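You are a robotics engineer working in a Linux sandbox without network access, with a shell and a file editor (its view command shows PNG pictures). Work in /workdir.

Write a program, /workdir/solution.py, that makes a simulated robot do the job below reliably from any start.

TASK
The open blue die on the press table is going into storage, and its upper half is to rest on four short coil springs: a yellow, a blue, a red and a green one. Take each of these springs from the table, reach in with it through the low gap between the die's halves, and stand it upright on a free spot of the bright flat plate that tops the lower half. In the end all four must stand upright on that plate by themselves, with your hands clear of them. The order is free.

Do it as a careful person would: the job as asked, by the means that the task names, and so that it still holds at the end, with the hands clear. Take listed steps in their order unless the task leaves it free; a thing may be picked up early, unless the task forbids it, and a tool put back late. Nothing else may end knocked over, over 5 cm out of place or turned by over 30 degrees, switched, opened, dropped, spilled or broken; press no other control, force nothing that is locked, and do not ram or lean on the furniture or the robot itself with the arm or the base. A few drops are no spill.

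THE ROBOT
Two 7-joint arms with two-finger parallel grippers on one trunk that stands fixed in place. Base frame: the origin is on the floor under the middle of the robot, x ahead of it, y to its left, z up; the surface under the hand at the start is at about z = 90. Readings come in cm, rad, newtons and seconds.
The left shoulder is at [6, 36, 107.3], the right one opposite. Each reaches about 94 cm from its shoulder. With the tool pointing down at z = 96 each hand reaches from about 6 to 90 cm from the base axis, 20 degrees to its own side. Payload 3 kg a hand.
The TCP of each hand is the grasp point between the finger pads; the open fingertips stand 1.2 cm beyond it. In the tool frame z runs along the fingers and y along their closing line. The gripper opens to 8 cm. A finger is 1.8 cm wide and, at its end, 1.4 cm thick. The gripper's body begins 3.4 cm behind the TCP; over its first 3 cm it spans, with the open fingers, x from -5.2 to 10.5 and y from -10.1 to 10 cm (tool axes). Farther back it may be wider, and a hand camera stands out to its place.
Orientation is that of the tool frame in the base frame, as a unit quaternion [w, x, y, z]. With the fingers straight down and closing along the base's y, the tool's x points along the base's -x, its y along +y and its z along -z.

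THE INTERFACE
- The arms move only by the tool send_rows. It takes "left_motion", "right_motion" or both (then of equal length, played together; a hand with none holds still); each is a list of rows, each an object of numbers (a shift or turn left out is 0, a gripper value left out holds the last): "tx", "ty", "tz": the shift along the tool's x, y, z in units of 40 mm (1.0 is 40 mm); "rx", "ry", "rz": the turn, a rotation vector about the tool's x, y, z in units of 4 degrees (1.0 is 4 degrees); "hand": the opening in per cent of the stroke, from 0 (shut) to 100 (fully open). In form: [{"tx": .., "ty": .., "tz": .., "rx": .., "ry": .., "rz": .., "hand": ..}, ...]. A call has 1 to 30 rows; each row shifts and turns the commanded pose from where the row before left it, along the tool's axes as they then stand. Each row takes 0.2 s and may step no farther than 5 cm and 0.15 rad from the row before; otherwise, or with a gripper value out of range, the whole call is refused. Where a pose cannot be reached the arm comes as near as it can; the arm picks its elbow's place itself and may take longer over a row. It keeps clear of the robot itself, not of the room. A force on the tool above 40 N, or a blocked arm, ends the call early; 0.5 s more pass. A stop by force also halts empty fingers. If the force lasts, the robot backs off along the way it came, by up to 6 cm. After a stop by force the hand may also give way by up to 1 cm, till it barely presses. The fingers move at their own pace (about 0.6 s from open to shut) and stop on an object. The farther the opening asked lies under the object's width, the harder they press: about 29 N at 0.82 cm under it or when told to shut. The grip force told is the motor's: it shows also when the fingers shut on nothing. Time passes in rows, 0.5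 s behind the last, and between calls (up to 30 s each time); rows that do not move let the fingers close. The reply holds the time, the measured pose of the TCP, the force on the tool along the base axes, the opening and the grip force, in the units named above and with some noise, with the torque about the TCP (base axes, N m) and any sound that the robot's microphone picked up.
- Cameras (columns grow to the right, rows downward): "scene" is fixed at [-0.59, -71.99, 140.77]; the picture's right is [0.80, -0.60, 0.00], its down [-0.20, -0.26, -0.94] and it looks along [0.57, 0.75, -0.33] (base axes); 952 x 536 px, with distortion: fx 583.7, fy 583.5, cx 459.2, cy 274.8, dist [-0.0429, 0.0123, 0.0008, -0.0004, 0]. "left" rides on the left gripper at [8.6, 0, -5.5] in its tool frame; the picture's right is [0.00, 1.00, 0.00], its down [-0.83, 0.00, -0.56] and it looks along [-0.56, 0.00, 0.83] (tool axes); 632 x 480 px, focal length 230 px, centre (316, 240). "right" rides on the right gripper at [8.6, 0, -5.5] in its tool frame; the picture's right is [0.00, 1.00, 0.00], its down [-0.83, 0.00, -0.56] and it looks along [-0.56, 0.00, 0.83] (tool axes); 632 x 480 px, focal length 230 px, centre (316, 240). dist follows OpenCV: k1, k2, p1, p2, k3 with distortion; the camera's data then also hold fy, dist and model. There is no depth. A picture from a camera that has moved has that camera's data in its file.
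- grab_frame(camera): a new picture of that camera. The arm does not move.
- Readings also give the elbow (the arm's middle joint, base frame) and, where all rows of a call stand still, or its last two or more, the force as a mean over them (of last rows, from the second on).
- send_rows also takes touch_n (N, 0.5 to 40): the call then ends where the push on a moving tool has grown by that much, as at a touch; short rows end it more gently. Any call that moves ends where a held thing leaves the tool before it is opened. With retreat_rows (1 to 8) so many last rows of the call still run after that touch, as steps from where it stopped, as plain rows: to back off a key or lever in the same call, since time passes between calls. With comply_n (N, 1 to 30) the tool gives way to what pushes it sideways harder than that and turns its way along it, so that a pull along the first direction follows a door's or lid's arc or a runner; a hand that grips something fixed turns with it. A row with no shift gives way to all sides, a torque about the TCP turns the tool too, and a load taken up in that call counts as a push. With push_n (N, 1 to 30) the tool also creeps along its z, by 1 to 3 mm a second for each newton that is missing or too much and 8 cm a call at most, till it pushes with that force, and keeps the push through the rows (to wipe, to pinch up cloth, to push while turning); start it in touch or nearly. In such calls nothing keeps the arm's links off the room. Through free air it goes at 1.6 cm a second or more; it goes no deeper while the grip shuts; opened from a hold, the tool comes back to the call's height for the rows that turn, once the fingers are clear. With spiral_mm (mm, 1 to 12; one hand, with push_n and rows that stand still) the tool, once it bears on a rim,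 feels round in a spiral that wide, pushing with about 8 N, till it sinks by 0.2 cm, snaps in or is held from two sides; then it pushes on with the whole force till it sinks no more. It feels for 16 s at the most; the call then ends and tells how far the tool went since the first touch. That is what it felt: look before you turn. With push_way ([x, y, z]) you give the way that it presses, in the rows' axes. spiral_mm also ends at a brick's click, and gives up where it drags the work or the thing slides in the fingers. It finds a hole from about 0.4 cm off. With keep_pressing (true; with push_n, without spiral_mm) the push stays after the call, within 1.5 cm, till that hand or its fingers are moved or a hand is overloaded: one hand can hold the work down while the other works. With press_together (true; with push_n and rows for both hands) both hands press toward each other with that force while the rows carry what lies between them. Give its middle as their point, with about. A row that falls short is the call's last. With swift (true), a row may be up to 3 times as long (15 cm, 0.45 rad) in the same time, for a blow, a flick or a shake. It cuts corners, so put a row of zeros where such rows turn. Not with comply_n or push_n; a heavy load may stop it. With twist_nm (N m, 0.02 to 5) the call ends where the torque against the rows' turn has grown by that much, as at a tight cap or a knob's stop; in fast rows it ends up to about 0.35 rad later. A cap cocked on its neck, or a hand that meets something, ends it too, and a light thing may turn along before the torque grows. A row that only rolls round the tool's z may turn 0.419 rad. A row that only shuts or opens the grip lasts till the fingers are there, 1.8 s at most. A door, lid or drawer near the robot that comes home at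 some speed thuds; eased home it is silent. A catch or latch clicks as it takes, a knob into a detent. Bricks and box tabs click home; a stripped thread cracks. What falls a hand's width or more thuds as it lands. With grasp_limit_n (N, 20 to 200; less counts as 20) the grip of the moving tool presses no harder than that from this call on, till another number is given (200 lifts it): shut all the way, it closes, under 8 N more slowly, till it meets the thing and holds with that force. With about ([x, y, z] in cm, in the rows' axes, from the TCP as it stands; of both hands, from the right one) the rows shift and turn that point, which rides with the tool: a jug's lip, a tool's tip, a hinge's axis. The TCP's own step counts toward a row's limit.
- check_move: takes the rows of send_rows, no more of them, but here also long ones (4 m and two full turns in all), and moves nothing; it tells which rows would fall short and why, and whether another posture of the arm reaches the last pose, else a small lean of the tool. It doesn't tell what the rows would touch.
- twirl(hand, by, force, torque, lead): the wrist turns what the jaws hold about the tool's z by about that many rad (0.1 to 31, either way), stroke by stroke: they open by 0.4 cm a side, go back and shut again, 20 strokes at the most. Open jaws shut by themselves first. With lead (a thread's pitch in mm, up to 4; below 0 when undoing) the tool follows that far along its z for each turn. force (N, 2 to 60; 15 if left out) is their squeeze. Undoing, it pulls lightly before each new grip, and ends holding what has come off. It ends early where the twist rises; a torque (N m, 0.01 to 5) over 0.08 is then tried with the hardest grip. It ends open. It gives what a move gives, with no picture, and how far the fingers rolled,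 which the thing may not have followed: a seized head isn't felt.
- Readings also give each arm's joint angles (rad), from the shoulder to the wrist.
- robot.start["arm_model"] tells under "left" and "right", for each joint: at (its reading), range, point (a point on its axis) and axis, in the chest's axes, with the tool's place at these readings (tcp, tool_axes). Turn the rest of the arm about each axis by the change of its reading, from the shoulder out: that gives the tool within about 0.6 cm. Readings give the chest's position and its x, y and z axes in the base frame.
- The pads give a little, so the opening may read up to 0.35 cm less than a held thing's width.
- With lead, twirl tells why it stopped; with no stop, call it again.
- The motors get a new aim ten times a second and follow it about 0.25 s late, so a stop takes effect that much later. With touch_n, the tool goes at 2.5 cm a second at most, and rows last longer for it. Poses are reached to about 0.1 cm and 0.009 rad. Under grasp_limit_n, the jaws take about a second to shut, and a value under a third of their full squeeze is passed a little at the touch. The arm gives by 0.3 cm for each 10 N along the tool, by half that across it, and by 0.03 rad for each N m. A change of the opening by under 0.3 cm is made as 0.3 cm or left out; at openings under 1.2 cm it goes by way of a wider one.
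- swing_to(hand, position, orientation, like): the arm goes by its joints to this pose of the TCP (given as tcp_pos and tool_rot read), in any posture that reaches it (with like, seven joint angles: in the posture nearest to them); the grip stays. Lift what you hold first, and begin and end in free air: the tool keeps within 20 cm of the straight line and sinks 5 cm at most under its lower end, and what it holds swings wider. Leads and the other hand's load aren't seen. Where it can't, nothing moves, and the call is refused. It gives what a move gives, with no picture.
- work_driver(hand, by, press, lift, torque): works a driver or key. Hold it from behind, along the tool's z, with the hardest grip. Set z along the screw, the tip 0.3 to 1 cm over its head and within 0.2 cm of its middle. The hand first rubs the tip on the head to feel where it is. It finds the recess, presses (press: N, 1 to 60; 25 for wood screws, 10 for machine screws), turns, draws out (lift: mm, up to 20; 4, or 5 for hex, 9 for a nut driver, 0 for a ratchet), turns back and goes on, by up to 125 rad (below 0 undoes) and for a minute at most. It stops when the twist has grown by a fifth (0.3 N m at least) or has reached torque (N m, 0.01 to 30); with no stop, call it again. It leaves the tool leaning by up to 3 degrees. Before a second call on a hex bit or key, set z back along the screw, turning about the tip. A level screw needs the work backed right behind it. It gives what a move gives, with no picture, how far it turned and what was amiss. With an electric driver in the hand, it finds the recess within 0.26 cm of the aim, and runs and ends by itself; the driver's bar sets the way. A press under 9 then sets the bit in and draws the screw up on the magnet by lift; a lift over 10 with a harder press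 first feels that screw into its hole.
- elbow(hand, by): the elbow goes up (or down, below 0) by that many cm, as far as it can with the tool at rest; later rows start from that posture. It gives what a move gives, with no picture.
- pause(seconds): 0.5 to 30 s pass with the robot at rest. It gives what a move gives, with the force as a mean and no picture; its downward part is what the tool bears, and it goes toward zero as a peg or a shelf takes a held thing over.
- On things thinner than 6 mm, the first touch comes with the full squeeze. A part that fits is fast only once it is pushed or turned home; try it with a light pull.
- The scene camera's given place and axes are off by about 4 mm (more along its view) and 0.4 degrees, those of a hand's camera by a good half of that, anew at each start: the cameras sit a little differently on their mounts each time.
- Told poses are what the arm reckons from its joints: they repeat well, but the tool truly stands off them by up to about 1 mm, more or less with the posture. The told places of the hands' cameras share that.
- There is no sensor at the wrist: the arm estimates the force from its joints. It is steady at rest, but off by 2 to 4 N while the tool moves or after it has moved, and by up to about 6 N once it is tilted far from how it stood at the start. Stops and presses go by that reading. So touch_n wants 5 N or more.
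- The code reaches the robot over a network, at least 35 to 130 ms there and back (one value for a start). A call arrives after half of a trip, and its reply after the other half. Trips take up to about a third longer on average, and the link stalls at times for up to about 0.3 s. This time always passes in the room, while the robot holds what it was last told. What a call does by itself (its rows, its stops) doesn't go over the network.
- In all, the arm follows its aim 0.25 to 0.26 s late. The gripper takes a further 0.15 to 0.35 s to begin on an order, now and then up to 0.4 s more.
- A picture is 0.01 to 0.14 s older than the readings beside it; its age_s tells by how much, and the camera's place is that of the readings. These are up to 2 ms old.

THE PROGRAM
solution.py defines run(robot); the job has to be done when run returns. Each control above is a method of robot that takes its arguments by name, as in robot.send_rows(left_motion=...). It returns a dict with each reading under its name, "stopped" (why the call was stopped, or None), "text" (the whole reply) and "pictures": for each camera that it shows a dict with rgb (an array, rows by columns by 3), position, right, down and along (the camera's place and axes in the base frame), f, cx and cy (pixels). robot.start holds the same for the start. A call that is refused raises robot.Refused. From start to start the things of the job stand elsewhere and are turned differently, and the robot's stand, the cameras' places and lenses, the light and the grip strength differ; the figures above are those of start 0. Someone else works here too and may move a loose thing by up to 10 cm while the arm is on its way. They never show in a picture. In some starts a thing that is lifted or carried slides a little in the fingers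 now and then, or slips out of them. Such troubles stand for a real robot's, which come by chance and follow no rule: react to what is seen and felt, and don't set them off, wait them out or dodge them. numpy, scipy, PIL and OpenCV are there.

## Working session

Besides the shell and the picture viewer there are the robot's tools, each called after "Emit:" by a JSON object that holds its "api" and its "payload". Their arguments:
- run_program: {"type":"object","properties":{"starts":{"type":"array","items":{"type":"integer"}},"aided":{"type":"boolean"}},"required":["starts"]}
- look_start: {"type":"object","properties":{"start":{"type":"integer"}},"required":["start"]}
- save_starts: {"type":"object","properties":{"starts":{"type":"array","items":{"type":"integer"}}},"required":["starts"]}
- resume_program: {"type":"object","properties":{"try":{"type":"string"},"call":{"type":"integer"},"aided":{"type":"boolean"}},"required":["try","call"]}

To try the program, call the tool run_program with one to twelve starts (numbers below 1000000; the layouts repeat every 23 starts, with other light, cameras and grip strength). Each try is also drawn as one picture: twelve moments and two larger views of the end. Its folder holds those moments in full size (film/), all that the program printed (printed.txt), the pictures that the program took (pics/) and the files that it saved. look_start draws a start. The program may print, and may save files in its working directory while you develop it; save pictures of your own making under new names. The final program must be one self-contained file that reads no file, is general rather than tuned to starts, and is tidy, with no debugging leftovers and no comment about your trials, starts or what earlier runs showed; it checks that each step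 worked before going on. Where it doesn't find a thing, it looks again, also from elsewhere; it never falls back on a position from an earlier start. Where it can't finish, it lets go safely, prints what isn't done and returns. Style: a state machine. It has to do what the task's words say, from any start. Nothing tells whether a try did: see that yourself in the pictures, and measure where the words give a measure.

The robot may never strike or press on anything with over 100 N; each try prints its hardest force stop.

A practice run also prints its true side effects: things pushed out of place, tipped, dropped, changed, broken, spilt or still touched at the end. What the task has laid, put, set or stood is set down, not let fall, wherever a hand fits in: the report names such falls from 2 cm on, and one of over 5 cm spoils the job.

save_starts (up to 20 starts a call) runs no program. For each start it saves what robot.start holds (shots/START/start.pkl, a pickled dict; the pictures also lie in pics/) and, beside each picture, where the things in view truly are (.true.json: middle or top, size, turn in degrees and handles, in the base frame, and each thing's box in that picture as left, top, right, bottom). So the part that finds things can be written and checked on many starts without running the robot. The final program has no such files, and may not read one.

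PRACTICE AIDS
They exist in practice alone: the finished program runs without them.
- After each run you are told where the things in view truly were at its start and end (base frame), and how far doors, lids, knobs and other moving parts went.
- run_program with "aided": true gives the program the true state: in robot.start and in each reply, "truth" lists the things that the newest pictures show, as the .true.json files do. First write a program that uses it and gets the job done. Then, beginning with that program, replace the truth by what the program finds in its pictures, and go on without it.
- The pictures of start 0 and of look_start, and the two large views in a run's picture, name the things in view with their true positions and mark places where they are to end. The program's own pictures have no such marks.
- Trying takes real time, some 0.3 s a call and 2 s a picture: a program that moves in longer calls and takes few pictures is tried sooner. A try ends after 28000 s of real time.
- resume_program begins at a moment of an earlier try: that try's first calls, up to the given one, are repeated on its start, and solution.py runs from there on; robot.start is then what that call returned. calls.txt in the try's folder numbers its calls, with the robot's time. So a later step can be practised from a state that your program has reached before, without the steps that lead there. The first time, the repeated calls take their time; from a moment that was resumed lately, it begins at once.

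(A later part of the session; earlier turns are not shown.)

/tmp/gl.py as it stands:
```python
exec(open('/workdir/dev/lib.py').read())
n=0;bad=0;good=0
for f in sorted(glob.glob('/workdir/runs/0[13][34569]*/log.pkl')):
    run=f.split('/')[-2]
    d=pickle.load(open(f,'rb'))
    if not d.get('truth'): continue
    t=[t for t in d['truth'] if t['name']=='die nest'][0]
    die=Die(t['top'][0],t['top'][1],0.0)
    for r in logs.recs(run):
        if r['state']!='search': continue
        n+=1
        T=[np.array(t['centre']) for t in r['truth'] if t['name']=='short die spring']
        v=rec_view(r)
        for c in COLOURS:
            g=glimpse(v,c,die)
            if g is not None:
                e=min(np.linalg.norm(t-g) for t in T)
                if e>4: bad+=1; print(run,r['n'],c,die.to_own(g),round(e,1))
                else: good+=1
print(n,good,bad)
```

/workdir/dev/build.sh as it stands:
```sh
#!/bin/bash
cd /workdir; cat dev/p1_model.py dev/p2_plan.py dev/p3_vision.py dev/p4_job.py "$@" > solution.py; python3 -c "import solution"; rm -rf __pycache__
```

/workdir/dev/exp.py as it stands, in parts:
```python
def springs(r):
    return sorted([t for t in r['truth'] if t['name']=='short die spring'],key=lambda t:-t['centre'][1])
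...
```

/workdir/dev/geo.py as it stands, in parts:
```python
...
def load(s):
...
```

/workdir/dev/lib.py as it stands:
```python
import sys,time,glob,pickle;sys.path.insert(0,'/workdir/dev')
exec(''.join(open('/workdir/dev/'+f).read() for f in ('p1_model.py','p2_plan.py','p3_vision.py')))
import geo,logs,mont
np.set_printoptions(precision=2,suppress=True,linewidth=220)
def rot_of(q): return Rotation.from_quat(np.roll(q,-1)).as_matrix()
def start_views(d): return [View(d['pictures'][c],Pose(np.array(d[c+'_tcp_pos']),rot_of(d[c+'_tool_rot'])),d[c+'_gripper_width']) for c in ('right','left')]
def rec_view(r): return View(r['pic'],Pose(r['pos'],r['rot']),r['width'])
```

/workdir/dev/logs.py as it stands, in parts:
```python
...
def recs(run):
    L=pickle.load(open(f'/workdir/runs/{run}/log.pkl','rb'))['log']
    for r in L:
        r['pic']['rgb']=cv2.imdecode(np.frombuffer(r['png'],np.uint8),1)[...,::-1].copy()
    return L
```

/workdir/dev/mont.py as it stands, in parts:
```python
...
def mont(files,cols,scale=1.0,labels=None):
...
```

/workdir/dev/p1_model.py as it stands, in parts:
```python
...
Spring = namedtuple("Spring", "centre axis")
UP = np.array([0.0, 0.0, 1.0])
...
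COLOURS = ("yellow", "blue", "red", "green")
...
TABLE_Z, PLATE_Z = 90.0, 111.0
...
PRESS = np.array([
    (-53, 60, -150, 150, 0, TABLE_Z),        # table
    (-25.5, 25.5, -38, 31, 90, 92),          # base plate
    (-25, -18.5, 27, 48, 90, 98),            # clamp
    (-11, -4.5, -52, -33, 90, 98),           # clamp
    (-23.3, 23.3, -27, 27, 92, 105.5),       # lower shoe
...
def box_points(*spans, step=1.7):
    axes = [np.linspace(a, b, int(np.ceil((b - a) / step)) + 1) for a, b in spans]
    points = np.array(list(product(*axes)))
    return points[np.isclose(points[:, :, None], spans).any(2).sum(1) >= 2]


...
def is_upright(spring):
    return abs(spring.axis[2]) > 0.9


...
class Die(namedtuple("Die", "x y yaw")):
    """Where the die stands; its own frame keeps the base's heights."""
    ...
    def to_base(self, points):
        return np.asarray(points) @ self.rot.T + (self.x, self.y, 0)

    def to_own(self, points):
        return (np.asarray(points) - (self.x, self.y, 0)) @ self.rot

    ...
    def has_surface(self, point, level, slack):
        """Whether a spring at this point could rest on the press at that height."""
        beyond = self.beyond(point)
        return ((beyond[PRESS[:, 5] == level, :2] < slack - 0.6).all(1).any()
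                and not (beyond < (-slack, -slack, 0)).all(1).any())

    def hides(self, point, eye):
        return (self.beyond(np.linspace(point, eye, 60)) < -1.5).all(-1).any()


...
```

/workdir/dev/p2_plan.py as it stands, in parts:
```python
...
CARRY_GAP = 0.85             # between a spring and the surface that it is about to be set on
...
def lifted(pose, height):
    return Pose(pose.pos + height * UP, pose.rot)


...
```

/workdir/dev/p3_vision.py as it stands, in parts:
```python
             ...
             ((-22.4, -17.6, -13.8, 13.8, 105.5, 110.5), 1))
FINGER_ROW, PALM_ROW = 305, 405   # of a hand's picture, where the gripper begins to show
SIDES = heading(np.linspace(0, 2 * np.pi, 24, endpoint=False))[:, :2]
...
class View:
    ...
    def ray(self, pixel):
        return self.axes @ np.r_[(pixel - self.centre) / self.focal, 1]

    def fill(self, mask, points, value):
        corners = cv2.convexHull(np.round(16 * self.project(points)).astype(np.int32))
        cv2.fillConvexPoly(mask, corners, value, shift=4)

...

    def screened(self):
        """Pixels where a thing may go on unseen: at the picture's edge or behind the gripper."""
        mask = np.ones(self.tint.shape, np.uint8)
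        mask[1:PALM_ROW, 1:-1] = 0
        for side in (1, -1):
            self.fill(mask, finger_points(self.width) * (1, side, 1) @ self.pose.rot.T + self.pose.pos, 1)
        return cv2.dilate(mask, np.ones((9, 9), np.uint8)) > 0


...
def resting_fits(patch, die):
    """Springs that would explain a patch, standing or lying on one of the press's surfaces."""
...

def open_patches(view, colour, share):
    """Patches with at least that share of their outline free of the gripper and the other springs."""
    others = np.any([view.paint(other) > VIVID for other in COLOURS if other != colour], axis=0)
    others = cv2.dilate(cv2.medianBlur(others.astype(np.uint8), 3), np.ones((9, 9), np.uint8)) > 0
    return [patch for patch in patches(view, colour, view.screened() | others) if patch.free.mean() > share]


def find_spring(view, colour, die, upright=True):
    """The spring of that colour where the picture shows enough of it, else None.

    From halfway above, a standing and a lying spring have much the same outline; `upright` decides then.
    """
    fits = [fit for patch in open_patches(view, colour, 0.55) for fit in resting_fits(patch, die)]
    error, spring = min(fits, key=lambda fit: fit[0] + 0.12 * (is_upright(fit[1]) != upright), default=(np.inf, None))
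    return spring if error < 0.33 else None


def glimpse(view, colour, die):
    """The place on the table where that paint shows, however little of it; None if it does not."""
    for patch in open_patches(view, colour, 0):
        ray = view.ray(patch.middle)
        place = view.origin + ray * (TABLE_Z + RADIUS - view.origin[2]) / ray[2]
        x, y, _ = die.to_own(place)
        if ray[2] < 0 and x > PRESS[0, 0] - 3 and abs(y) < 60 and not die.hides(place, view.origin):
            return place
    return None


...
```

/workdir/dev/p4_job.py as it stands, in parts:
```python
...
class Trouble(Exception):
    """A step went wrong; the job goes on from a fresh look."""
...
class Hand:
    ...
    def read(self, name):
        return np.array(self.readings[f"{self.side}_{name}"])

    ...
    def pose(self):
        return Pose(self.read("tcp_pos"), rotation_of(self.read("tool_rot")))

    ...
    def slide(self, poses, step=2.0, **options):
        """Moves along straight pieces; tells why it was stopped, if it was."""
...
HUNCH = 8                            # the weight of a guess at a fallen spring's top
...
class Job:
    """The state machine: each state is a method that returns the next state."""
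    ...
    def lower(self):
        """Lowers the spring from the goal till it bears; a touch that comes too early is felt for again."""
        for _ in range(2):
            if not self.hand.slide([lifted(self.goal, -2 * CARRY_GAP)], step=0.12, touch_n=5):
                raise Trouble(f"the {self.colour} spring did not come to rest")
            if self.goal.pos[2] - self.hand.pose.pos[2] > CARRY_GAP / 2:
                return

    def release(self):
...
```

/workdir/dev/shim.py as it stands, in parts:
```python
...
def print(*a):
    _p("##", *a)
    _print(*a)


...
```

```bash
cd /workdir; n=$(grep -n -m1 "not as it was" runs/037_start158/trace.txt | cut -d: -f1); sed -n "$((n-8)),$((n+22))p" runs/037_start158/trace.txt | sed -E 's/ q \[[^]]*\]//' | cut -c1-230; tail -12 runs/037_start158/trace.txt | sed -E 's/ q \[[^]]*\]//' | cut -c1-230
```

```text
   311 send_rows r t=624.9 [ 51.58   1.18 111.08] yaw 7 pitch 35.1 w 7.98 F [-0.5  4.1 -3.2]   
== choose green missing ['yellow'] {'yellow': '[ 48.65  10.26 107.01]', 'blue': '[ 70.1    1.13 114.2 ]', 'red': '[ 73.6    8.13 114.2 ]', 'green': '[54.02  0.41 93.86][0.99 0.13 0.  ]'}
== approach green missing ['yellow'] {}
   312 swing_to  r t=628.5 [ 35.12   3.91 121.84] yaw -0 pitch 30.0 w 7.98 F [ 0.7  5.1 -3.5]   
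   313 swing_to  r t=629.8 [ 51.32   0.03 110.18] yaw 7 pitch 35.0 w 7.98 F [ 0.6  4.5 -2.1]   
   314 send_rows r t=631.0 [ 51.34   0.03 110.17] yaw 7 pitch 35.0 w 5.99 F [ 0.3  4.7 -2.4]   
   315 send_rows r t=632.3 [ 51.31   0.12 102.74] yaw 7 pitch 34.9 w 5.99 F [ 0.6  4.5 -3.1]   
   316 look right | [11.5 -6.6 75.8] t90 | [55.1  1.6 93.6] t90 | [ 70.2   1.1 114.2] t0 | [ 73.6   8.1 114.2] t0
## Trouble: the green spring is not as it was.
== recover green missing ['yellow'] {}
   317 send_rows r t=633.8 [ 51.37   0.07 110.19] yaw 7 pitch 35.3 w 5.99 F [ 1.3  4.2 -4.5]   
== choose green missing ['yellow'] {'yellow': '[ 48.65  10.26 107.01]', 'blue': '[ 70.1    1.13 114.2 ]', 'red': '[ 73.6    8.13 114.2 ]', 'green': '[55.05  1.65 93.85][0.99 0.1  0.  ]'}
   318 swing_to  r t=636.7 [ 35.06   3.91 121.87] yaw -0 pitch 30.0 w 5.99 F [ 0.6  3.8 -2. ]   
   319 swing_to  r t=639.3 [ 28.57   4.41 139.84] yaw -45 pitch 5.6 w 5.99 F [-0.6  2.8 -2.3]   
   320 swing_to  r t=643.3 [ 25.   -57.88 135.17] yaw -27 pitch 89.7 w 5.99 F [ 0.1  0.8 -1.1]   
== approach green missing ['yellow'] {}
   321 swing_to  l t=647.5 [ 28.58  -4.37 139.8 ] yaw 44 pitch 5.4 w 5.99 F [-4.   1.2 -2.8]   
   322 swing_to  l t=650.0 [ 35.06  -3.9  121.86] yaw -0 pitch 30.1 w 5.99 F [-0.5  0.8 -1.5]   
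   323 swing_to  l t=651.4 [ 52.38   1.34 110.14] yaw 6 pitch 35.1 w 5.99 F [-0.4  1.5 -1.3]   
   324 send_rows l t=652.8 [ 52.38   1.44 102.79] yaw 6 pitch 35.0 w 5.99 F [-1.8  1.1 -1.7]   
   325 look left | [11.4 -6.6 75.8] t90 | [55.1  1.6 93.6] t90 | [ 70.2   1.1 114.2] t0 | [ 73.6   8.1 114.2] t0
## Trouble: the green spring is not as it was.
== recover green missing ['yellow'] {}
   326 send_rows l t=654.3 [ 52.33   1.35 110.2 ] yaw 6 pitch 35.2 w 5.99 F [-2.6  1.8  0. ]   
== choose green missing ['yellow'] {'yellow': '[ 48.65  10.26 107.01]', 'blue': '[ 70.1    1.13 114.2 ]', 'red': '[ 73.6    8.13 114.2 ]', 'green': '[54.07  1.5  95.2 ]'}
== choose green missing ['green', 'yellow'] {'yellow': '[ 48.65  10.26 107.01]', 'blue': '[ 70.1    1.13 114.2 ]', 'red': '[ 73.6    8.13 114.2 ]', 'green': '[54.07  1.5  95.2 ]'}
== search green missing ['green', 'yellow'] {}
   327 swing_to  l t=655.9 [ 35.11  -3.95 121.85] yaw 0 pitch 30.0 w 5.99 F [ 0.3  0.7 -1.9]   
   328 swing_to  l t=657.3 [ 32.57   7.76 120.02] yaw 40 pitch 30.0 w 5.99 F [-0.8  0.5 -4.3]   
   329 look left | [11.4 -6.6 75.8] t90 | [55.1  1.6 93.6] t90 | [ 70.2   1.1 114.2] t0 | [ 73.6   8.1 114.2] t0
== choose green missing ['yellow'] {'yellow': '[ 48.65  10.26 107.01]', 'blue': '[ 70.1    1.13 114.2 ]', 'red': '[ 73.6    8.13 114.2 ]', 'green': '[55.27  1.61 93.85][1.   0.09 0.  ]'}
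   331 send_rows l t=661.9 [ 52.61   1.35 102.67] yaw 5 pitch 34.7 w 5.99 F [-1.8  1.7 -1.9]   
   332 look left | [11.4 -6.6 75.8] t90 | [55.1  1.6 93.6] t90 | [ 70.2   1.1 114.2] t0 | [ 73.6   8.1 114.2] t0
## Trouble: the green spring is not as it was.
== recover green missing ['yellow'] {}
   333 send_rows l t=663.6 [ 52.64   1.43 110.28] yaw 5 pitch 35.4 w 5.99 F [-0.6  2.3 -2.2]   
== choose green missing ['yellow'] {'yellow': '[ 48.65  10.26 107.01]', 'blue': '[ 70.1    1.13 114.2 ]', 'red': '[ 73.6    8.13 114.2 ]', 'green': '[54.05  1.49 95.2 ]'}
== choose green missing ['green', 'yellow'] {'yellow': '[ 48.65  10.26 107.01]', 'blue': '[ 70.1    1.13 114.2 ]', 'red': '[ 73.6    8.13 114.2 ]', 'green': '[54.05  1.49 95.2 ]'}
== finish green missing ['green', 'yellow'] {}
   334 swing_to  l t=665.1 [ 35.08  -3.96 121.89] yaw 0 pitch 30.0 w 5.99 F [ 0.3  2.6 -1.4]   
   335 swing_to  l t=667.8 [ 28.56  -4.4  139.79] yaw 44 pitch 5.6 w 5.99 F [-3.5  2.4 -1.9]   
   336 swing_to  l t=671.8 [ 25.    57.81 135.18] yaw 124 pitch 89.6 w 5.99 F [ 0.3  1.9 -0.2]   
## Not on the plate: yellow, green.
```

```bash
cd /workdir; grep -l "did not come to rest" runs/*/printed.txt | tr '\n' ' '; cat > /tmp/a2.py <<'E'
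exec(open('/workdir/dev/lib.py').read())
L={r['n']:r for r in logs.recs('037_start158')}
die=Die(78,8,0)
ims=[]
ns=[n for n in sorted(L) if n>295]
print(ns)
for n in (316,325,329):
    r=L[n]
    v=rec_view(r); im=r['pic']['rgb'][...,::-1].copy()
    print(n,[(p.area,round(p.free.mean(),2),sorted([(round(e,2),s.centre.round(1).tolist()) for e,s in resting_fits(p,die)])[:4]) for p in open_patches(v,'green',0)][:1])
    ims.append(cv2.convertScaleAbs(im,alpha=1.6))
cv2.imwrite('/tmp/a1.png',mont.mont(ims,3))
E
python3 /tmp/a2.py | sed 's/np.float64//g; s/array//g'
```

```text
runs/018_start141/printed.txt runs/037_start157/printed.txt [297, 305, 316, 325, 329, 332]
316 [(2322, (1.0), [((0.24), [53.9, 1.4, 95.2]), ((0.29), [55.1, 1.6, 93.8]), ((0.32), [54.0, 1.5, 93.2]), ((0.37), [54.7, 2.0, 93.8])])]
325 [(2097, (1.0), [((0.2), [54.1, 1.5, 95.2]), ((0.29), [54.0, 1.5, 93.2]), ((0.33), [55.2, 1.6, 93.8]), ((0.37), [54.5, 1.9, 93.8])])]
329 [(1026, (1.0), [((0.08), [55.3, 1.6, 93.8]), ((0.08), [55.3, 1.6, 93.8]), ((0.08), [55.3, 1.6, 93.8]), ((0.25), [54.3, 2.0, 95.2])])]
```

View /tmp/a1.png

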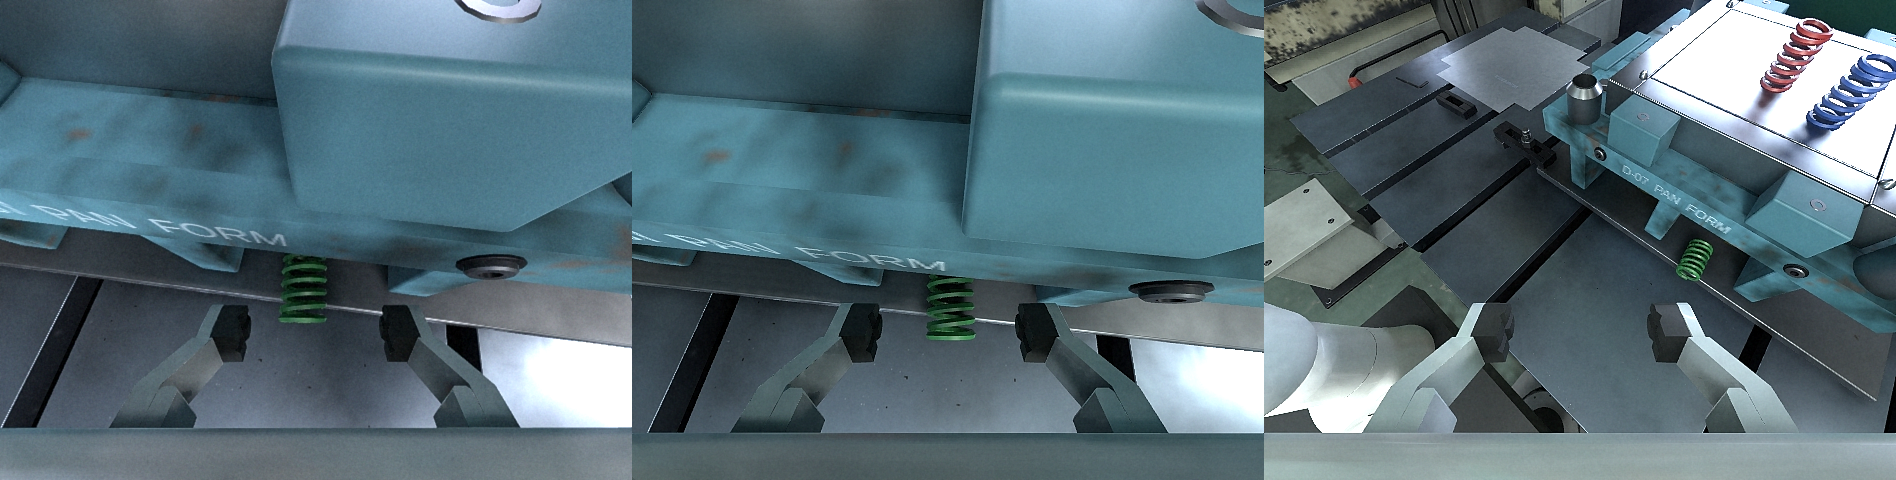

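```bash
cd /workdir; cp dev/p3_vision.py dev/p3_v4.py; python3 - <<'E'
p='/workdir/dev/p3_vision.py'
s=open(p).read()
def rep(a,b):
    global s
    assert a in s,a
    s=s.replace(a,b)
rep('''    def screened(self):
        """Pixels where a thing may go on unseen: at the picture's edge or behind the gripper."""
''','''    def screened(self, die):
        """Pixels where a thing may go on unseen: at the picture's edge, behind the gripper or under the die."""
''')
rep('''        return cv2.dilate(mask, np.ones((9, 9), np.uint8)) > 0
''','''        front = die.to_base(SHOE_FRONT)
        if len(front := front[(front - self.origin) @ self.axes[:, 2] > 2]):
            self.fill(mask, front, 1)
        return cv2.dilate(mask, np.ones((9, 9), np.uint8)) > 0
''')
rep('''FINGER_ROW, PALM_ROW''','''SHOE_FRONT = box_points((-23.2, -23.2), (-26.3, 26.3), (101.5, 103))
FINGER_ROW, PALM_ROW''')
rep('''def open_patches(view, colour, share):
    """Patches with at least that share of their outline free of the gripper and the other springs."""''','''def open_patches(view, colour, die, share):
    """Patches with at least that share of their outline free of screens and of the other springs."""''')
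rep("view.screened() | others","view.screened(die) | others")
rep("open_patches(view, colour, 0.55)","open_patches(view, colour, die, 0.55)")
rep("open_patches(view, colour, 0)","open_patches(view, colour, die, 0)")
open(p,'w').write(s)
p='/workdir/dev/p4_job.py'
s=open(p).read()
rep('''        """Lowers the spring from the goal till it bears; a touch that comes too early is felt for again."""
        for _ in range(2):
            if not self.hand.slide([lifted(self.goal, -2 * CARRY_GAP)], step=0.12, touch_n=5):
                raise Trouble(f"the {self.colour} spring did not come to rest")
            if self.goal.pos[2] - self.hand.pose.pos[2] > CARRY_GAP / 2:
                return
''','''        """Lowers the spring from the goal till it bears, or till the surface has pushed it up in the fingers.

        A touch that comes too early is felt for again.
        """
        for _ in range(2):
            self.hand.slide([lifted(self.goal, -2 * CARRY_GAP)], step=0.12, touch_n=5)
            if self.goal.pos[2] - self.hand.pose.pos[2] > CARRY_GAP / 2:
                return
''')
open(p,'w').write(s)
E
sed -i "s/open_patches(v,'green',0)/open_patches(v,'green',die,0)/" /tmp/a2.py; python3 /tmp/a2.py | sed 's/np.float64//g; s/array//g';  n=$(grep -n -m1 "did not come to rest" runs/018_start141/trace.txt | cut -d: -f1); sed -n "$((n-8)),$((n+4))p" runs/018_start141/trace.txt | sed -E 's/ q \[[^]]*\]//' | cut -c1-200
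```

```text
[297, 305, 316, 325, 329, 332]
316 [(2322, (0.5), [((0.09), [55.2, 1.8, 93.8]), ((0.32), [54.0, 1.4, 95.2]), ((0.34), [55.1, 1.4, 93.8]), ((0.34), [55.1, 1.9, 93.8])])]
325 [(2097, (0.54), [((0.08), [55.4, 1.6, 93.8]), ((0.26), [54.1, 1.5, 95.2]), ((0.35), [55.1, 2.0, 93.8]), ((0.36), [55.1, 1.0, 93.8])])]
329 [(1026, (0.88), [((0.07), [55.3, 1.6, 93.8]), ((0.07), [55.3, 1.6, 93.8]), ((0.07), [55.3, 1.6, 93.8]), ((0.27), [54.3, 2.0, 95.2])])]grep: runs/018_start141/trace.txt: No such file or directory
sed: invalid option -- '8'
Usage: sed [OPTION]... {script-only-if-no-other-script} [input-file]...

  -n, --quiet, --silent
                 suppress automatic printing of pattern space
      --debug
                 annotate program execution
  -e script, --expression=script
                 add the script to the commands to be executed
  -f script-file, --file=script-file
                 add the contents of script-file to the commands to be executed
  --follow-symlinks
                 follow symlinks when processing in place
  -i[SUFFIX], --in-place[=SUFFIX]
                 edit files in place (makes backup if SUFFIX supplied)
  -l N, --line-length=N
                 specify the desired line-wrap length for the 'l' command
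  --posix
                 disable all GNU extensions.
  -E, -r, --regexp-extended
                 use extended regular expressions in the script
                 (for portability use POSIX -E).
  -s, --separate
                 consider files as separate rather than as a single,
                 continuous long stream.
      --sandbox
                 operate in sandbox mode (disable e/r/w commands).
  -u, --unbuffered
                 load minimal amounts of data from the input files and flush
                 the output buffers more often
  -z, --null-data
                 separate lines by NUL characters
      --help     display this help and exit
      --version  output version information and exit

If no -e, --expression, -f, or --file option is given, then the first
non-option argument is taken as the sed script to interpret.  All
remaining arguments are names of input files; if no input files are
specified, then the standard input is read.

GNU sed home page: <https://www.gnu.org/software/sed/>.
General help using GNU software: <https://www.gnu.org/gethelp/>.
```

```bash
cd /workdir; cat runs/018_start141/printed.txt | cut -c1-120| head -12; cat > /tmp/reg3.py <<'E'
exec(open('/workdir/dev/lib.py').read())
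out=[]
runs=sorted(glob.glob('/workdir/runs/*/log.pkl'))
runs=[f for f in runs if f.split('/')[-2][:3] in('013','016','019','034','037') or f.split('/')[-2] in('036_start154','036_start158')]
part=int(sys.argv[1]); SF=SHOE_FRONT
for f in runs[part::2]:
    run=f.split('/')[-2]
    d=pickle.load(open(f,'rb'))
    if not d.get('truth'): continue
    t=[t for t in d['truth'] if t['name']=='die nest'][0]
    die=Die(t['top'][0],t['top'][1],0.0)
    for r in logs.recs(run):
        if r['state'] not in('approach','search'): continue
        T=[(np.array(t['centre']),t['tilt']) for t in r['truth'] if t['name']=='short die spring']
        v=rec_view(r)
        for c in COLOURS:
            for p in open_patches(v,c,die,0.3):
                fits=list(resting_fits(p,die))
                if fits:
                    F=[]
                    for e,s in fits:
                        k=min(T,key=lambda t:np.linalg.norm(t[0]-s.centre))
                        F.append((e,is_upright(s),np.linalg.norm(k[0]-s.centre),k[1]<30 or k[1]>150))
                    out.append((run,r['n'],r['state'],r['colour'],c,p.free.mean(),F))
pickle.dump(out,open('/tmp/reg%d.pkl'%part,'wb'))
E
(OMP_NUM_THREADS=1 python3 /tmp/reg3.py 0 & OMP_NUM_THREADS=1 python3 /tmp/reg3.py 1; wait)
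cat > /tmp/reg4.py <<'E'
import pickle,numpy as np
O=sum([pickle.load(open('/tmp/reg%d.pkl'%p,'rb')) for p in(0,1)],[])
for lo,hi in((0.3,0.4),(0.4,0.45),(0.45,0.55),(0.55,0.7),(0.7,0.9),(0.9,1.1)):
  for prior in('right','wrong'):
    R=[]
    for o in O:
        if lo<o[5]<=hi:
            f=min(o[6],key=lambda f:f[0]+0.12*((f[1]!=f[3])==(prior=='right')))
            if f[0]<0.33: R.append((f[2],f[1]==f[3]))
    R=np.array(R); print(lo,hi,prior,len(R),'wrongpose',int((R[:,1]==0).sum()),'err',np.percentile(R[:,0],[50,90,100]).round(1),'>4:',(R[:,0]>4).sum())
for o in O:
    f=min(o[6],key=lambda f:f[0])
    if o[5]>0.45 and f[0]<0.33 and f[2]>4: print(o[:6],np.round(f,2))
E
python3 /tmp/reg4.py
```

```text
Trouble: the yellow spring has slid in the fingers.
Trouble: the left hand did not arrive, stopped in row 16 (left hand): the held thing left the tool.
Trouble: the left hand did not arrive, stopped in row 12 (left hand): the held thing left the tool.
Trouble: the left hand did not arrive, stopped in row 17 (left hand): the held thing left the tool.
Trouble: the left hand did not arrive, stopped in row 8 (left hand): the held thing left the tool.
Trouble: the right hand did not arrive, stopped in row 2 (right hand): the held thing left the tool.
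Trouble: the green spring did not come to rest.
Trouble: the right hand did not arrive, stopped in row 2 (right hand): the held thing left the tool.
Trouble: the green spring did not come to rest.
Trouble: the green spring has slid in the fingers.
Trouble: the left hand did not arrive, stopped in row 12 (left hand): the held thing left the tool.
Trouble: the green spring did not come to rest.Traceback (most recent call last):
  File "/tmp/reg3.py", line 22, in <module>
    k=min(T,key=lambda t:np.linalg.norm(t[0]-s.centre))
ValueError: min() iterable argument is empty
Traceback (most recent call last):
  File "/tmp/reg4.py", line 7, in <module>
    if lo<o[5]<=hi:
          ~^^^
IndexError: tuple index out of range
```

```bash
cd /workdir; sed -i "s/        v=rec_view(r)/        T=T or [(np.zeros(3),0)]; v=rec_view(r)/" /tmp/reg3.py; (OMP_NUM_THREADS=1 python3 /tmp/reg3.py 0 & OMP_NUM_THREADS=1 python3 /tmp/reg3.py 1; wait); python3 /tmp/reg4.py | sed 's/np.float64//g'
```

```text
0.3 0.4 right 27 wrongpose 1 err [ 0.4 56.1 73.8] >4: 4
0.3 0.4 wrong 27 wrongpose 21 err [ 1.6 56.3 74. ] >4: 4
0.4 0.45 right 23 wrongpose 2 err [ 0.3  2.5 65.6] >4: 2
0.4 0.45 wrong 23 wrongpose 20 err [ 2.1  4.6 66.2] >4: 3
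0.45 0.55 right 222 wrongpose 13 err [  0.4   2.5 123.4] >4: 21
0.45 0.55 wrong 222 wrongpose 104 err [  1.4   2.7 123.4] >4: 21
0.55 0.7 right 146 wrongpose 3 err [  0.4   1.3 113.2] >4: 3
0.55 0.7 wrong 147 wrongpose 42 err [  0.9   2.1 113.2] >4: 3
0.7 0.9 right 176 wrongpose 1 err [0.3 1.  3.8] >4: 0
0.7 0.9 wrong 175 wrongpose 40 err [0.4 1.9 3.8] >4: 0
0.9 1.1 right 979 wrongpose 8 err [  0.3   1.  120. ] >4: 8
0.9 1.1 wrong 979 wrongpose 165 err [  0.3   2.1 120. ] >4: 8
('013_start107', 67, 'search', 'blue', 'green', (0.5416666666666666)) [  0.22   0.   123.4    1.  ]
('013_start2', 40, 'approach', 'yellow', 'green', (0.5416666666666666)) [ 0.21  1.   67.75  1.  ]
('016_start1', 77, 'approach', 'yellow', 'green', (0.4583333333333333)) [ 0.22  1.   73.42  1.  ]
('019_start141', 17, 'search', 'blue', 'green', (0.5)) [ 0.29  0.   75.03  1.  ]
('019_start141', 99, 'search', 'green', 'green', (0.5416666666666666)) [ 0.24  0.   95.13  1.  ]
('034_start141', 53, 'search', 'yellow', 'green', (0.5)) [ 0.25  0.   74.87  1.  ]
('036_start154', 20, 'search', 'blue', 'green', (0.5)) [ 0.24  0.   72.63  1.  ]
('036_start154', 35, 'search', 'red', 'green', (0.5)) [ 0.26  0.   71.76  0.  ]
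('036_start154', 50, 'search', 'yellow', 'green', (0.5416666666666666)) [ 0.25  0.   71.51  0.  ]
('036_start154', 127, 'search', 'blue', 'green', (0.5)) [ 0.24  0.   62.21  0.  ]
('036_start154', 142, 'search', 'blue', 'green', (0.5)) [ 0.25  0.   62.34  0.  ]
('036_start154', 157, 'search', 'blue', 'green', (0.5416666666666666)) [ 0.27  0.   62.18  0.  ]
('036_start154', 224, 'approach', 'yellow', 'yellow', (1.0)) [  0.13   0.   108.05   1.  ]
('036_start154', 224, 'approach', 'yellow', 'blue', (0.5833333333333334)) [7.0000e-02 1.0000e+00 1.0735e+02 1.0000e+00]
('036_start154', 224, 'approach', 'yellow', 'red', (1.0)) [  0.15   0.   111.92   1.  ]
('036_start154', 224, 'approach', 'yellow', 'green', (0.625)) [  0.14   0.   113.21   1.  ]
('036_start154', 239, 'approach', 'yellow', 'yellow', (1.0)) [  0.15   0.   101.94   1.  ]
('036_start154', 239, 'approach', 'yellow', 'red', (1.0)) [9.000e-02 0.000e+00 1.119e+02 1.000e+00]
('036_start154', 239, 'approach', 'yellow', 'green', (1.0)) [  0.22   0.   112.63   1.  ]
('036_start154', 239, 'approach', 'yellow', 'green', (0.4583333333333333)) [  0.15   0.   117.74   1.  ]
('037_start122', 56, 'search', 'green', 'green', (0.5416666666666666)) [0.24 0.   4.9  1.  ]
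('037_start122', 87, 'search', 'yellow', 'green', (0.5416666666666666)) [0.25 0.   4.92 1.  ]
('037_start122', 118, 'approach', 'red', 'blue', (1.0)) [0.29 1.   5.94 0.  ]
('037_start154', 22, 'search', 'blue', 'green', (0.5)) [ 0.25  0.   72.63  1.  ]
('037_start154', 59, 'search', 'yellow', 'green', (0.4583333333333333)) [ 0.14  0.   72.71  1.  ]
('013_start8', 35, 'search', 'red', 'green', (0.5833333333333334)) [ 0.25  0.   85.15  1.  ]
('013_start8', 74, 'approach', 'yellow', 'red', (0.5416666666666666)) [ 0.15  0.   67.17  1.  ]
('037_start152', 237, 'search', 'blue', 'green', (1.0)) [  0.26   0.   118.86   0.  ]
('037_start152', 417, 'search', 'yellow', 'green', (1.0)) [  0.24   0.   119.97   0.  ]
('037_start157', 47, 'approach', 'yellow', 'red', (0.5416666666666666)) [ 0.17  0.   72.12  1.  ]
('037_start157', 153, 'search', 'green', 'green', (0.4583333333333333)) [ 0.25  0.   32.95  1.  ]
('037_start157', 351, 'search', 'blue', 'green', (0.4583333333333333)) [ 0.19  0.   35.01  1.  ]
```

```bash
cd /workdir; cat > /tmp/reg5.py <<'E'
exec(open('/workdir/dev/lib.py').read())
O=sum([pickle.load(open('/tmp/reg%d.pkl'%p,'rb')) for p in(0,1)],[])
cache={};ims=[];lab=[]
for o in O:
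    f=min(o[6],key=lambda f:f[0])
    if o[5]>0.45 and f[0]<0.33 and f[2]>4 and o[1] not in(224,239):
        if o[0] not in cache: cache={o[0]:({r['n']:r for r in logs.recs(o[0])},pickle.load(open('/workdir/runs/%s/log.pkl'%o[0],'rb'))['truth'])}
        L,tr=cache[o[0]]; t=[t for t in tr if t['name']=='die nest'][0]; die=Die(t['top'][0],t['top'][1],0.0)
        v=rec_view(L[o[1]])
        for p in open_patches(v,o[4],die,0.3):
            if abs(p.free.mean()-o[5])<1e-6 and (F:=list(resting_fits(p,die))):
                e,s=min(F,key=lambda f:f[0])
                if abs(e-f[0])<1e-6:
                    print(o[0],o[1],o[4],round(o[5],2),round(e,2),die.to_own(s.centre).round(0))
                    if abs(die.to_own(s.centre)[1])<80:
                        im=L[o[1]]['pic']['rgb'][...,::-1].copy(); cv2.circle(im,tuple(p.middle.astype(int)),35,(0,0,255),2); ims.append(im); lab.append(o[0]+' %d'%o[1])
cv2.imwrite('/tmp/a1.png',mont.mont(ims[:8],4,0.75,lab))
E
python3 /tmp/reg5.py
```

```text
013_start107 67 green 0.54 0.22 [ -23. -148.   92.]
013_start2 40 green 0.54 0.21 [-47.  93.  93.]
016_start1 77 green 0.46 0.22 [-48.  93.  93.]
019_start141 17 green 0.5 0.29 [-14. -99.  92.]
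019_start141 99 green 0.54 0.24 [-14. -99.  92.]
034_start141 53 green 0.5 0.25 [-14. -99.  92.]
036_start154 20 green 0.5 0.24 [ -14. -100.   92.]
036_start154 35 green 0.5 0.26 [ -14. -100.   92.]
036_start154 50 green 0.54 0.25 [ -14. -100.   92.]
036_start154 127 green 0.5 0.24 [ -14. -100.   92.]
036_start154 142 green 0.5 0.25 [ -14. -100.   92.]
036_start154 157 green 0.54 0.27 [ -14. -100.   92.]
037_start122 56 green 0.54 0.24 [-25.   4.  92.]
037_start122 87 green 0.54 0.25 [-25.   4.  92.]
037_start122 118 blue 1.0 0.29 [-35.   5.  93.]
037_start154 22 green 0.5 0.25 [ -14. -100.   92.]
037_start154 59 green 0.46 0.14 [ -14. -100.   92.]
013_start8 35 green 0.58 0.25 [-15. -97.  92.]
013_start8 74 red 0.54 0.15 [-34.  95.  92.]
037_start152 237 green 1.0 0.26 [ 59. 105.  92.]
037_start152 417 green 1.0 0.24 [ 60. 105.  92.]
037_start157 47 red 0.54 0.17 [-34.  94.  92.]
037_start157 153 green 0.46 0.25 [ 21. -23. 113.]
037_start157 351 green 0.46 0.19 [ 24. -22. 113.]
```

View /tmp/a1.png

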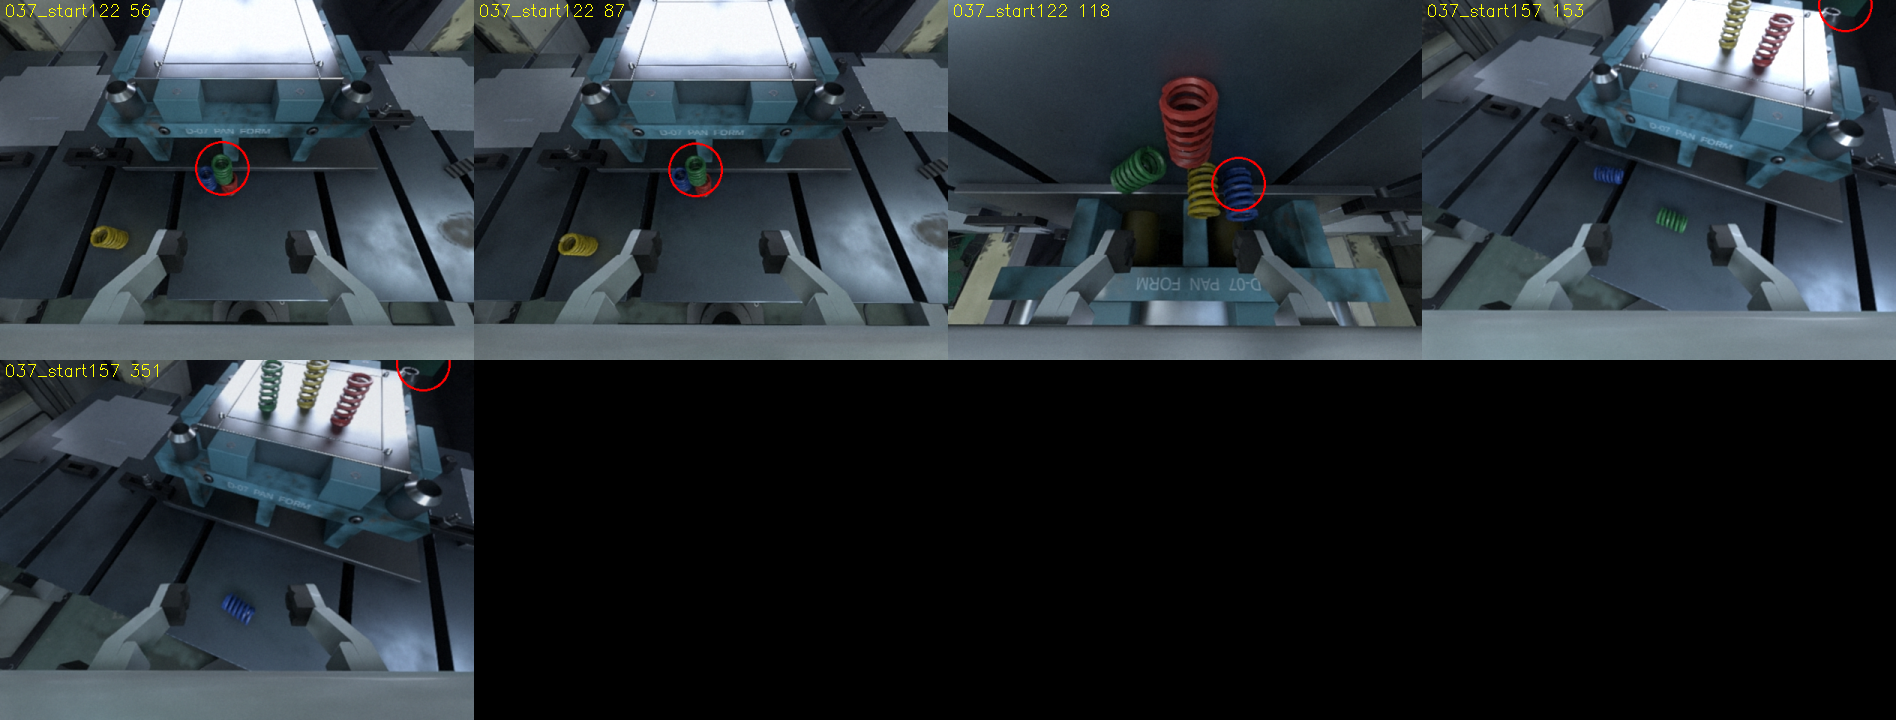

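```bash
cd /workdir; python3 - <<'E'
def rep(a,b):
    global s
    assert a in s,a
    s=s.replace(a,b)
p='/workdir/dev/p1_model.py'
s=open(p).read()
rep('''        """Whether a spring at this point could rest on the press at that height."""
        beyond = self.beyond(point)
        return ((beyond[PRESS[:, 5] == level, :2] < slack - 0.6).all(1).any()
''','''        """Whether a spring at this point could rest on the front part of the press at that height."""
        (x, y, _), beyond = self.to_own(point), self.beyond(point)
        return (x < 15 and abs(y) < 80 and (beyond[PRESS[:, 5] == level, :2] < slack - 0.6).all(1).any()
''')
open(p,'w').write(s)
p='/workdir/dev/p3_vision.py'
s=open(p).read()
rep('''        x, y, _ = die.to_own(place)
        if ray[2] < 0 and x > PRESS[0, 0] - 3 and abs(y) < 60 and not die.hides(place, view.origin):
''','''        if ray[2] < 0 and die.has_surface(place, TABLE_Z, 3) and not die.hides(place, view.origin):
''')
rep("die, 0.55)","die, 0.48)")
open(p,'w').write(s)
E
(OMP_NUM_THREADS=1 python3 /tmp/reg3.py 0 & OMP_NUM_THREADS=1 python3 /tmp/reg3.py 1; wait); sed -i 's/(0.4,0.45),(0.45,0.55)/(0.4,0.48),(0.48,0.55)/; s/\[50,90,100\]/[50,90,97,100]/' /tmp/reg4.py; python3 /tmp/reg4.py | sed 's/np.float64//g' | grep -v "036_start154', 2[23]"; python3 /tmp/gl.py | tail
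```

```text
0.3 0.4 right 23 wrongpose 0 err [0.3 0.7 0.7 0.8] >4: 0
0.3 0.4 wrong 23 wrongpose 17 err [1.4 2.3 2.3 2.3] >4: 0
0.4 0.48 right 93 wrongpose 3 err [  0.4   1.3   1.8 117.7] >4: 1
0.4 0.48 wrong 93 wrongpose 45 err [  1.4   2.3   3.  117.7] >4: 2
0.48 0.55 right 132 wrongpose 2 err [0.4 0.9 2.4 4.9] >4: 2
0.48 0.55 wrong 132 wrongpose 64 err [1.4 2.3 2.7 4.9] >4: 2
0.55 0.7 right 145 wrongpose 2 err [  0.4   1.3   2.1 113.2] >4: 2
0.55 0.7 wrong 146 wrongpose 41 err [  0.9   2.1   2.5 113.2] >4: 2
0.7 0.9 right 176 wrongpose 1 err [0.3 1.  1.9 3.8] >4: 0
0.7 0.9 wrong 175 wrongpose 40 err [0.4 1.9 2.4 3.8] >4: 0
0.9 1.1 right 977 wrongpose 8 err [  0.3   1.    2.  112.7] >4: 6
0.9 1.1 wrong 977 wrongpose 165 err [  0.3   2.    2.4 112.6] >4: 6
('037_start122', 56, 'search', 'green', 'green', (0.5416666666666666)) [0.24 0.   4.9  1.  ]
('037_start122', 87, 'search', 'yellow', 'green', (0.5416666666666666)) [0.25 0.   4.92 1.  ]
('037_start122', 118, 'approach', 'red', 'blue', (1.0)) [0.29 1.   5.94 0.  ]
036_start152 652 green [-24.14   0.29  91.95] 4.8
036_start152 656 green [-24.56  -5.97  91.95] 7.7
036_start152 663 green [-24.21   0.3   91.95] 4.8
036_start152 670 green [-24.2    0.35  91.95] 4.8
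036_start152 674 green [-24.56  -5.99  91.95] 7.7
036_start152 691 green [-25.45  13.65  91.95] 13.8
036_start152 703 green [-24.23   0.18  91.95] 4.7
036_start152 709 green [-24.09   0.1   91.95] 4.9
036_start158 35 red [-24.36   0.27  91.95] 5.0
824 969 156
```

```bash
cd /workdir; sed -n '326,331p' runs/037_start158/calls.txt | cut -c1-120; cat > /tmp/res1.py <<'E'


def _survey(self):
    self.die = Die(78.0, 8.0, 0.0)
    self.hand = self.hands[1]
    self.springs = dict(blue=Spring(np.array([70.1, 1.1, 114.2]), UP), red=Spring(np.array([73.6, 8.1, 114.2]), UP),
                        green=Spring(np.array([48.0, 8, 107]), UP))
    self.stood = {"blue", "red"}
    self.missing = {"green", "yellow"}
    self.sureness["green"] = HUNCH
    for n in range(5):
        for h in self.hands:
            self.rounds[n][h, "yellow"] = 99
    return self.choose


Job.survey = _survey
E
dev/build.sh dev/shim.py /tmp/res1.py
```

```text
326 654.3 s send_rows
327 655.9 s swing_to
328 657.3 s swing_to
329 657.4 s grab_frame
330 660.5 s swing_to
331 661.9 s send_rows
```

Emit:
{"api": "resume_program", "payload": {"try": "037_start158", "call": 328, "aided": true}}

```text
start 158: the program ran to its end; ended at 735 s after 38 calls; force stops 0; side effects: spring tipped; spring tipped; spring is still touched; spring was dropped, not set down; spring was dropped, not set down; picture: runs/038_start158/film.png
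truly, at the start (base frame, cm): short die spring middle [38.0, 27.7, 93.2], turned 30.0 degrees; die nest top [78.0, 8.0, 111.0], turned -90.0 degrees; short die spring middle [39.6, -19.4, 93.2], turned -167.0 degrees; short die spring middle [38.4, 12.1, 93.2], turned -151.0 degrees; short die spring middle [38.5, 1.3, 93.2], turned 48.0 degrees
truly, at the end (base frame, cm): short die spring middle [11.4, -6.6, 75.8], turned -175.0 degrees; die nest top [78.0, 8.0, 111.0], turned -90.0 degrees; short die spring middle [55.2, 1.9, 93.6], turned -83.0 degrees; short die spring middle [70.2, 1.1, 114.2], turned -128.0 degrees; short die spring middle [73.6, 8.1, 114.2], turned -72.0 degrees
truly, parts that move: die lifter pad slides from 0 (shut) to 52 (open) mm: -0 at the start, -0 to -0 on the way, -0 at the end
Not on the plate: yellow, green.
```

```bash
cd /workdir; sed -E 's/ q \[[^]]*\]//' runs/038_start158/trace.txt | cut -c1-200 | head -60
```

```text
== survey None missing ['blue', 'green', 'red', 'yellow'] {}
== choose None missing ['green', 'yellow'] {'blue': '[ 70.1   1.1 114.2]', 'red': '[ 73.6   8.1 114.2]', 'green': '[ 48.   8. 107.]'}
== search None missing ['green', 'yellow'] {}
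     1 look left | [11.4 -6.6 75.8] t90 | [55.1  1.6 93.6] t90 | [ 70.2   1.1 114.2] t0 | [ 73.6   8.1 114.2] t0
== choose None missing ['yellow'] {'blue': '[ 70.1   1.1 114.2]', 'red': '[ 73.6   8.1 114.2]', 'green': '[55.27  1.62 93.85][1.   0.08 0.  ]'}
== approach green missing ['yellow'] {}
     2 swing_to  l t=660.3 [ 52.53   1.42 110.19] yaw 5 pitch 34.9 w 5.99 F [-2.5  0.8 -1.7]   
     3 send_rows l t=661.6 [ 52.57   1.33 102.7 ] yaw 4 pitch 34.9 w 5.99 F [-0.9  0.9 -1.8]   
     4 look left | [11.4 -6.6 75.8] t90 | [55.1  1.6 93.6] t90 | [ 70.2   1.1 114.2] t0 | [ 73.6   8.1 114.2] t0
     5 send_rows l t=665.9 [52.72  1.35 94.23] yaw 5 pitch 35.3 w 5.99 F [-0.4  2.4 -1.5]   
== take green missing ['yellow'] {'green': '[55.34  1.65 93.85][1.  0.1 0. ]'}
     6 send_rows l t=667.6 [52.71  1.35 94.23] yaw 5 pitch 35.3 w 3.58 F [-0.3  2.4 -1.5]   
     7 send_rows l t=668.5 [52.62  1.41 97.15] yaw 6 pitch 35.1 w 3.58 F [-0.8  1.5 -3.9]   
== carry green missing ['yellow'] {}
== put_down green missing ['yellow'] {}
     8 send_rows l t=671.4 [52.62  1.36 94.24] yaw 6 pitch 34.9 w 3.58 F [-1.1  2.3 -1.4] stopped in row 8 (left hand): TOUCH  
     9 send_rows l t=672.6 [52.61  1.36 94.24] yaw 6 pitch 34.9 w 5.99 F [-1.6  2.8 -1.5]   
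    10 send_rows l t=674.9 [ 52.62   1.35 111.07] yaw 6 pitch 34.9 w 5.99 F [ 0.2  1.2 -2.5]   
== choose green missing ['yellow'] {'blue': '[ 70.1   1.1 114.2]', 'red': '[ 73.6   8.1 114.2]', 'green': '[55.3   1.63 93.9 ][0.99 0.1  0.  ]'}
== approach green missing ['yellow'] {}
    11 swing_to  l t=676.7 [ 52.61   1.33 110.23] yaw 6 pitch 34.8 w 5.99 F [-0.2  1.3 -2.5]   
    12 send_rows l t=678.0 [ 52.56   1.35 102.78] yaw 6 pitch 35.2 w 5.99 F [-1.8 -0.1 -1.9]   
    13 look left | [11.4 -6.6 75.8] t90 | [55.   1.6 93.6] t90 | [ 70.2   1.1 114.2] t0 | [ 73.6   8.1 114.2] t0
    14 send_rows l t=682.3 [52.69  1.38 94.18] yaw 6 pitch 35.3 w 5.99 F [-2.1  1.1 -0.3]   
== take green missing ['yellow'] {'green': '[55.3   1.67 93.85][0.99 0.11 0.  ]'}
    15 send_rows l t=684.1 [52.69  1.38 94.18] yaw 6 pitch 35.2 w 3.61 F [-2.   1.3 -0.5]   
    16 send_rows l t=685.1 [52.64  1.39 97.15] yaw 6 pitch 34.9 w 3.61 F [-1.2  0.8 -3.8]   
== carry green missing ['yellow'] {}
== put_down green missing ['yellow'] {}
    17 send_rows l t=688.0 [52.66  1.39 94.14] yaw 6 pitch 34.8 w 3.61 F [-1.5  0.6 -1.8] stopped in row 8 (left hand): TOUCH  
    18 send_rows l t=689.0 [52.65  1.39 94.14] yaw 6 pitch 34.8 w 5.99 F [-1.8  0.9 -1.8]   
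    19 send_rows l t=691.5 [ 52.64   1.42 111.  ] yaw 6 pitch 34.9 w 5.99 F [-1.3  1.1 -2.4]   
== choose green missing ['yellow'] {'blue': '[ 70.1   1.1 114.2]', 'red': '[ 73.6   8.1 114.2]', 'green': '[55.34  1.69 93.81][0.99 0.11 0.01]'}
== choose green missing ['green', 'yellow'] {'blue': '[ 70.1   1.1 114.2]', 'red': '[ 73.6   8.1 114.2]', 'green': '[55.34  1.69 93.81][0.99 0.11 0.01]'}
== search green missing ['green', 'yellow'] {}
    20 swing_to  l t=693.9 [ 35.04  -3.9  121.85] yaw -0 pitch 29.9 w 5.99 F [-1.3  1.5 -1.1]   
    21 swing_to  l t=695.2 [ 32.5    7.66 119.96] yaw 40 pitch 29.9 w 5.99 F [-2.   3.1 -1.6]   
    22 look left | [11.4 -6.6 75.8] t90 | [55.   1.6 93.6] t90 | [ 70.2   1.1 114.2] t0 | [ 73.6   8.1 114.2] t0
== choose green missing ['yellow'] {'blue': '[ 70.1   1.1 114.2]', 'red': '[ 73.6   8.1 114.2]', 'green': '[55.19  1.7  93.85][ 1.    0.09 -0.  ]'}
    23 swing_to  l t=698.8 [ 28.52  -4.37 139.84] yaw 44 pitch 5.8 w 5.99 F [-2.9  2.1 -1.9]   
    24 swing_to  l t=702.8 [ 25.01  57.84 135.15] yaw 90 pitch 89.9 w 5.99 F [ 0.8  0.6 -2.5]   
== approach green missing ['yellow'] {}
    25 swing_to  r t=707.1 [ 28.58   4.38 139.78] yaw -45 pitch 5.8 w 5.99 F [-0.4  3.5 -3.3]   
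    26 swing_to  r t=709.6 [ 35.1    3.89 121.85] yaw 0 pitch 30.1 w 5.99 F [ 2.4  4.3 -2.3]   
    27 swing_to  r t=711.0 [ 52.53   1.48 110.18] yaw 5 pitch 34.9 w 5.99 F [ 0.4  5.2 -3.4]   
    28 send_rows r t=712.3 [ 52.52   1.46 102.64] yaw 5 pitch 34.8 w 5.99 F [ 0.8  4.6 -2.4]   
    29 look right | [11.4 -6.6 75.8] t90 | [55.   1.6 93.6] t90 | [ 70.2   1.1 114.2] t0 | [ 73.6   8.1 114.2] t0
    30 send_rows r t=716.6 [52.5   1.51 94.28] yaw 7 pitch 35.1 w 5.99 F [ 0.7  3.8 -2.6]   
== take green missing ['yellow'] {'green': '[55.18  1.85 93.85][0.99 0.12 0.  ]'}
    31 send_rows r t=718.2 [52.45  1.53 94.25] yaw 7 pitch 35.2 w 3.58 F [-0.5  4.8 -2.3]   
    32 send_rows r t=719.2 [52.48  1.51 97.16] yaw 7 pitch 35.3 w 3.58 F [ 1.7  4.7 -5.4]   
== carry green missing ['yellow'] {}
== put_down green missing ['yellow'] {}
    33 send_rows r t=722.2 [52.6   1.58 94.25] yaw 7 pitch 34.9 w 3.58 F [ 0.2  5.  -3. ] stopped in row 8 (right hand): TOUCH  
    34 send_rows r t=723.4 [52.59  1.59 94.25] yaw 7 pitch 34.9 w 5.99 F [-0.6  5.2 -3.3]   
    35 send_rows r t=725.7 [ 52.67   1.49 111.1 ] yaw 7 pitch 35.0 w 5.99 F [ 1.1  3.6 -1.9]   
== choose green missing ['yellow'] {'blue': '[ 70.1   1.1 114.2]', 'red': '[ 73.6   8.1 114.2]', 'green': '[55.27  1.91 93.91][0.99 0.12 0.  ]'}
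== choose green missing ['green', 'yellow'] {'blue': '[ 70.1   1.1 114.2]', 'red': '[ 73.6   8.1 114.2]', 'green': '[55.27  1.91 93.91][0.99 0.12 0.  ]'}
== finish green missing ['green', 'yellow'] {}
    36 swing_to  r t=728.2 [ 35.07   3.93 121.87] yaw -0 pitch 30.1 w 5.99 F [ 0.1  5.6 -2.2]   
```

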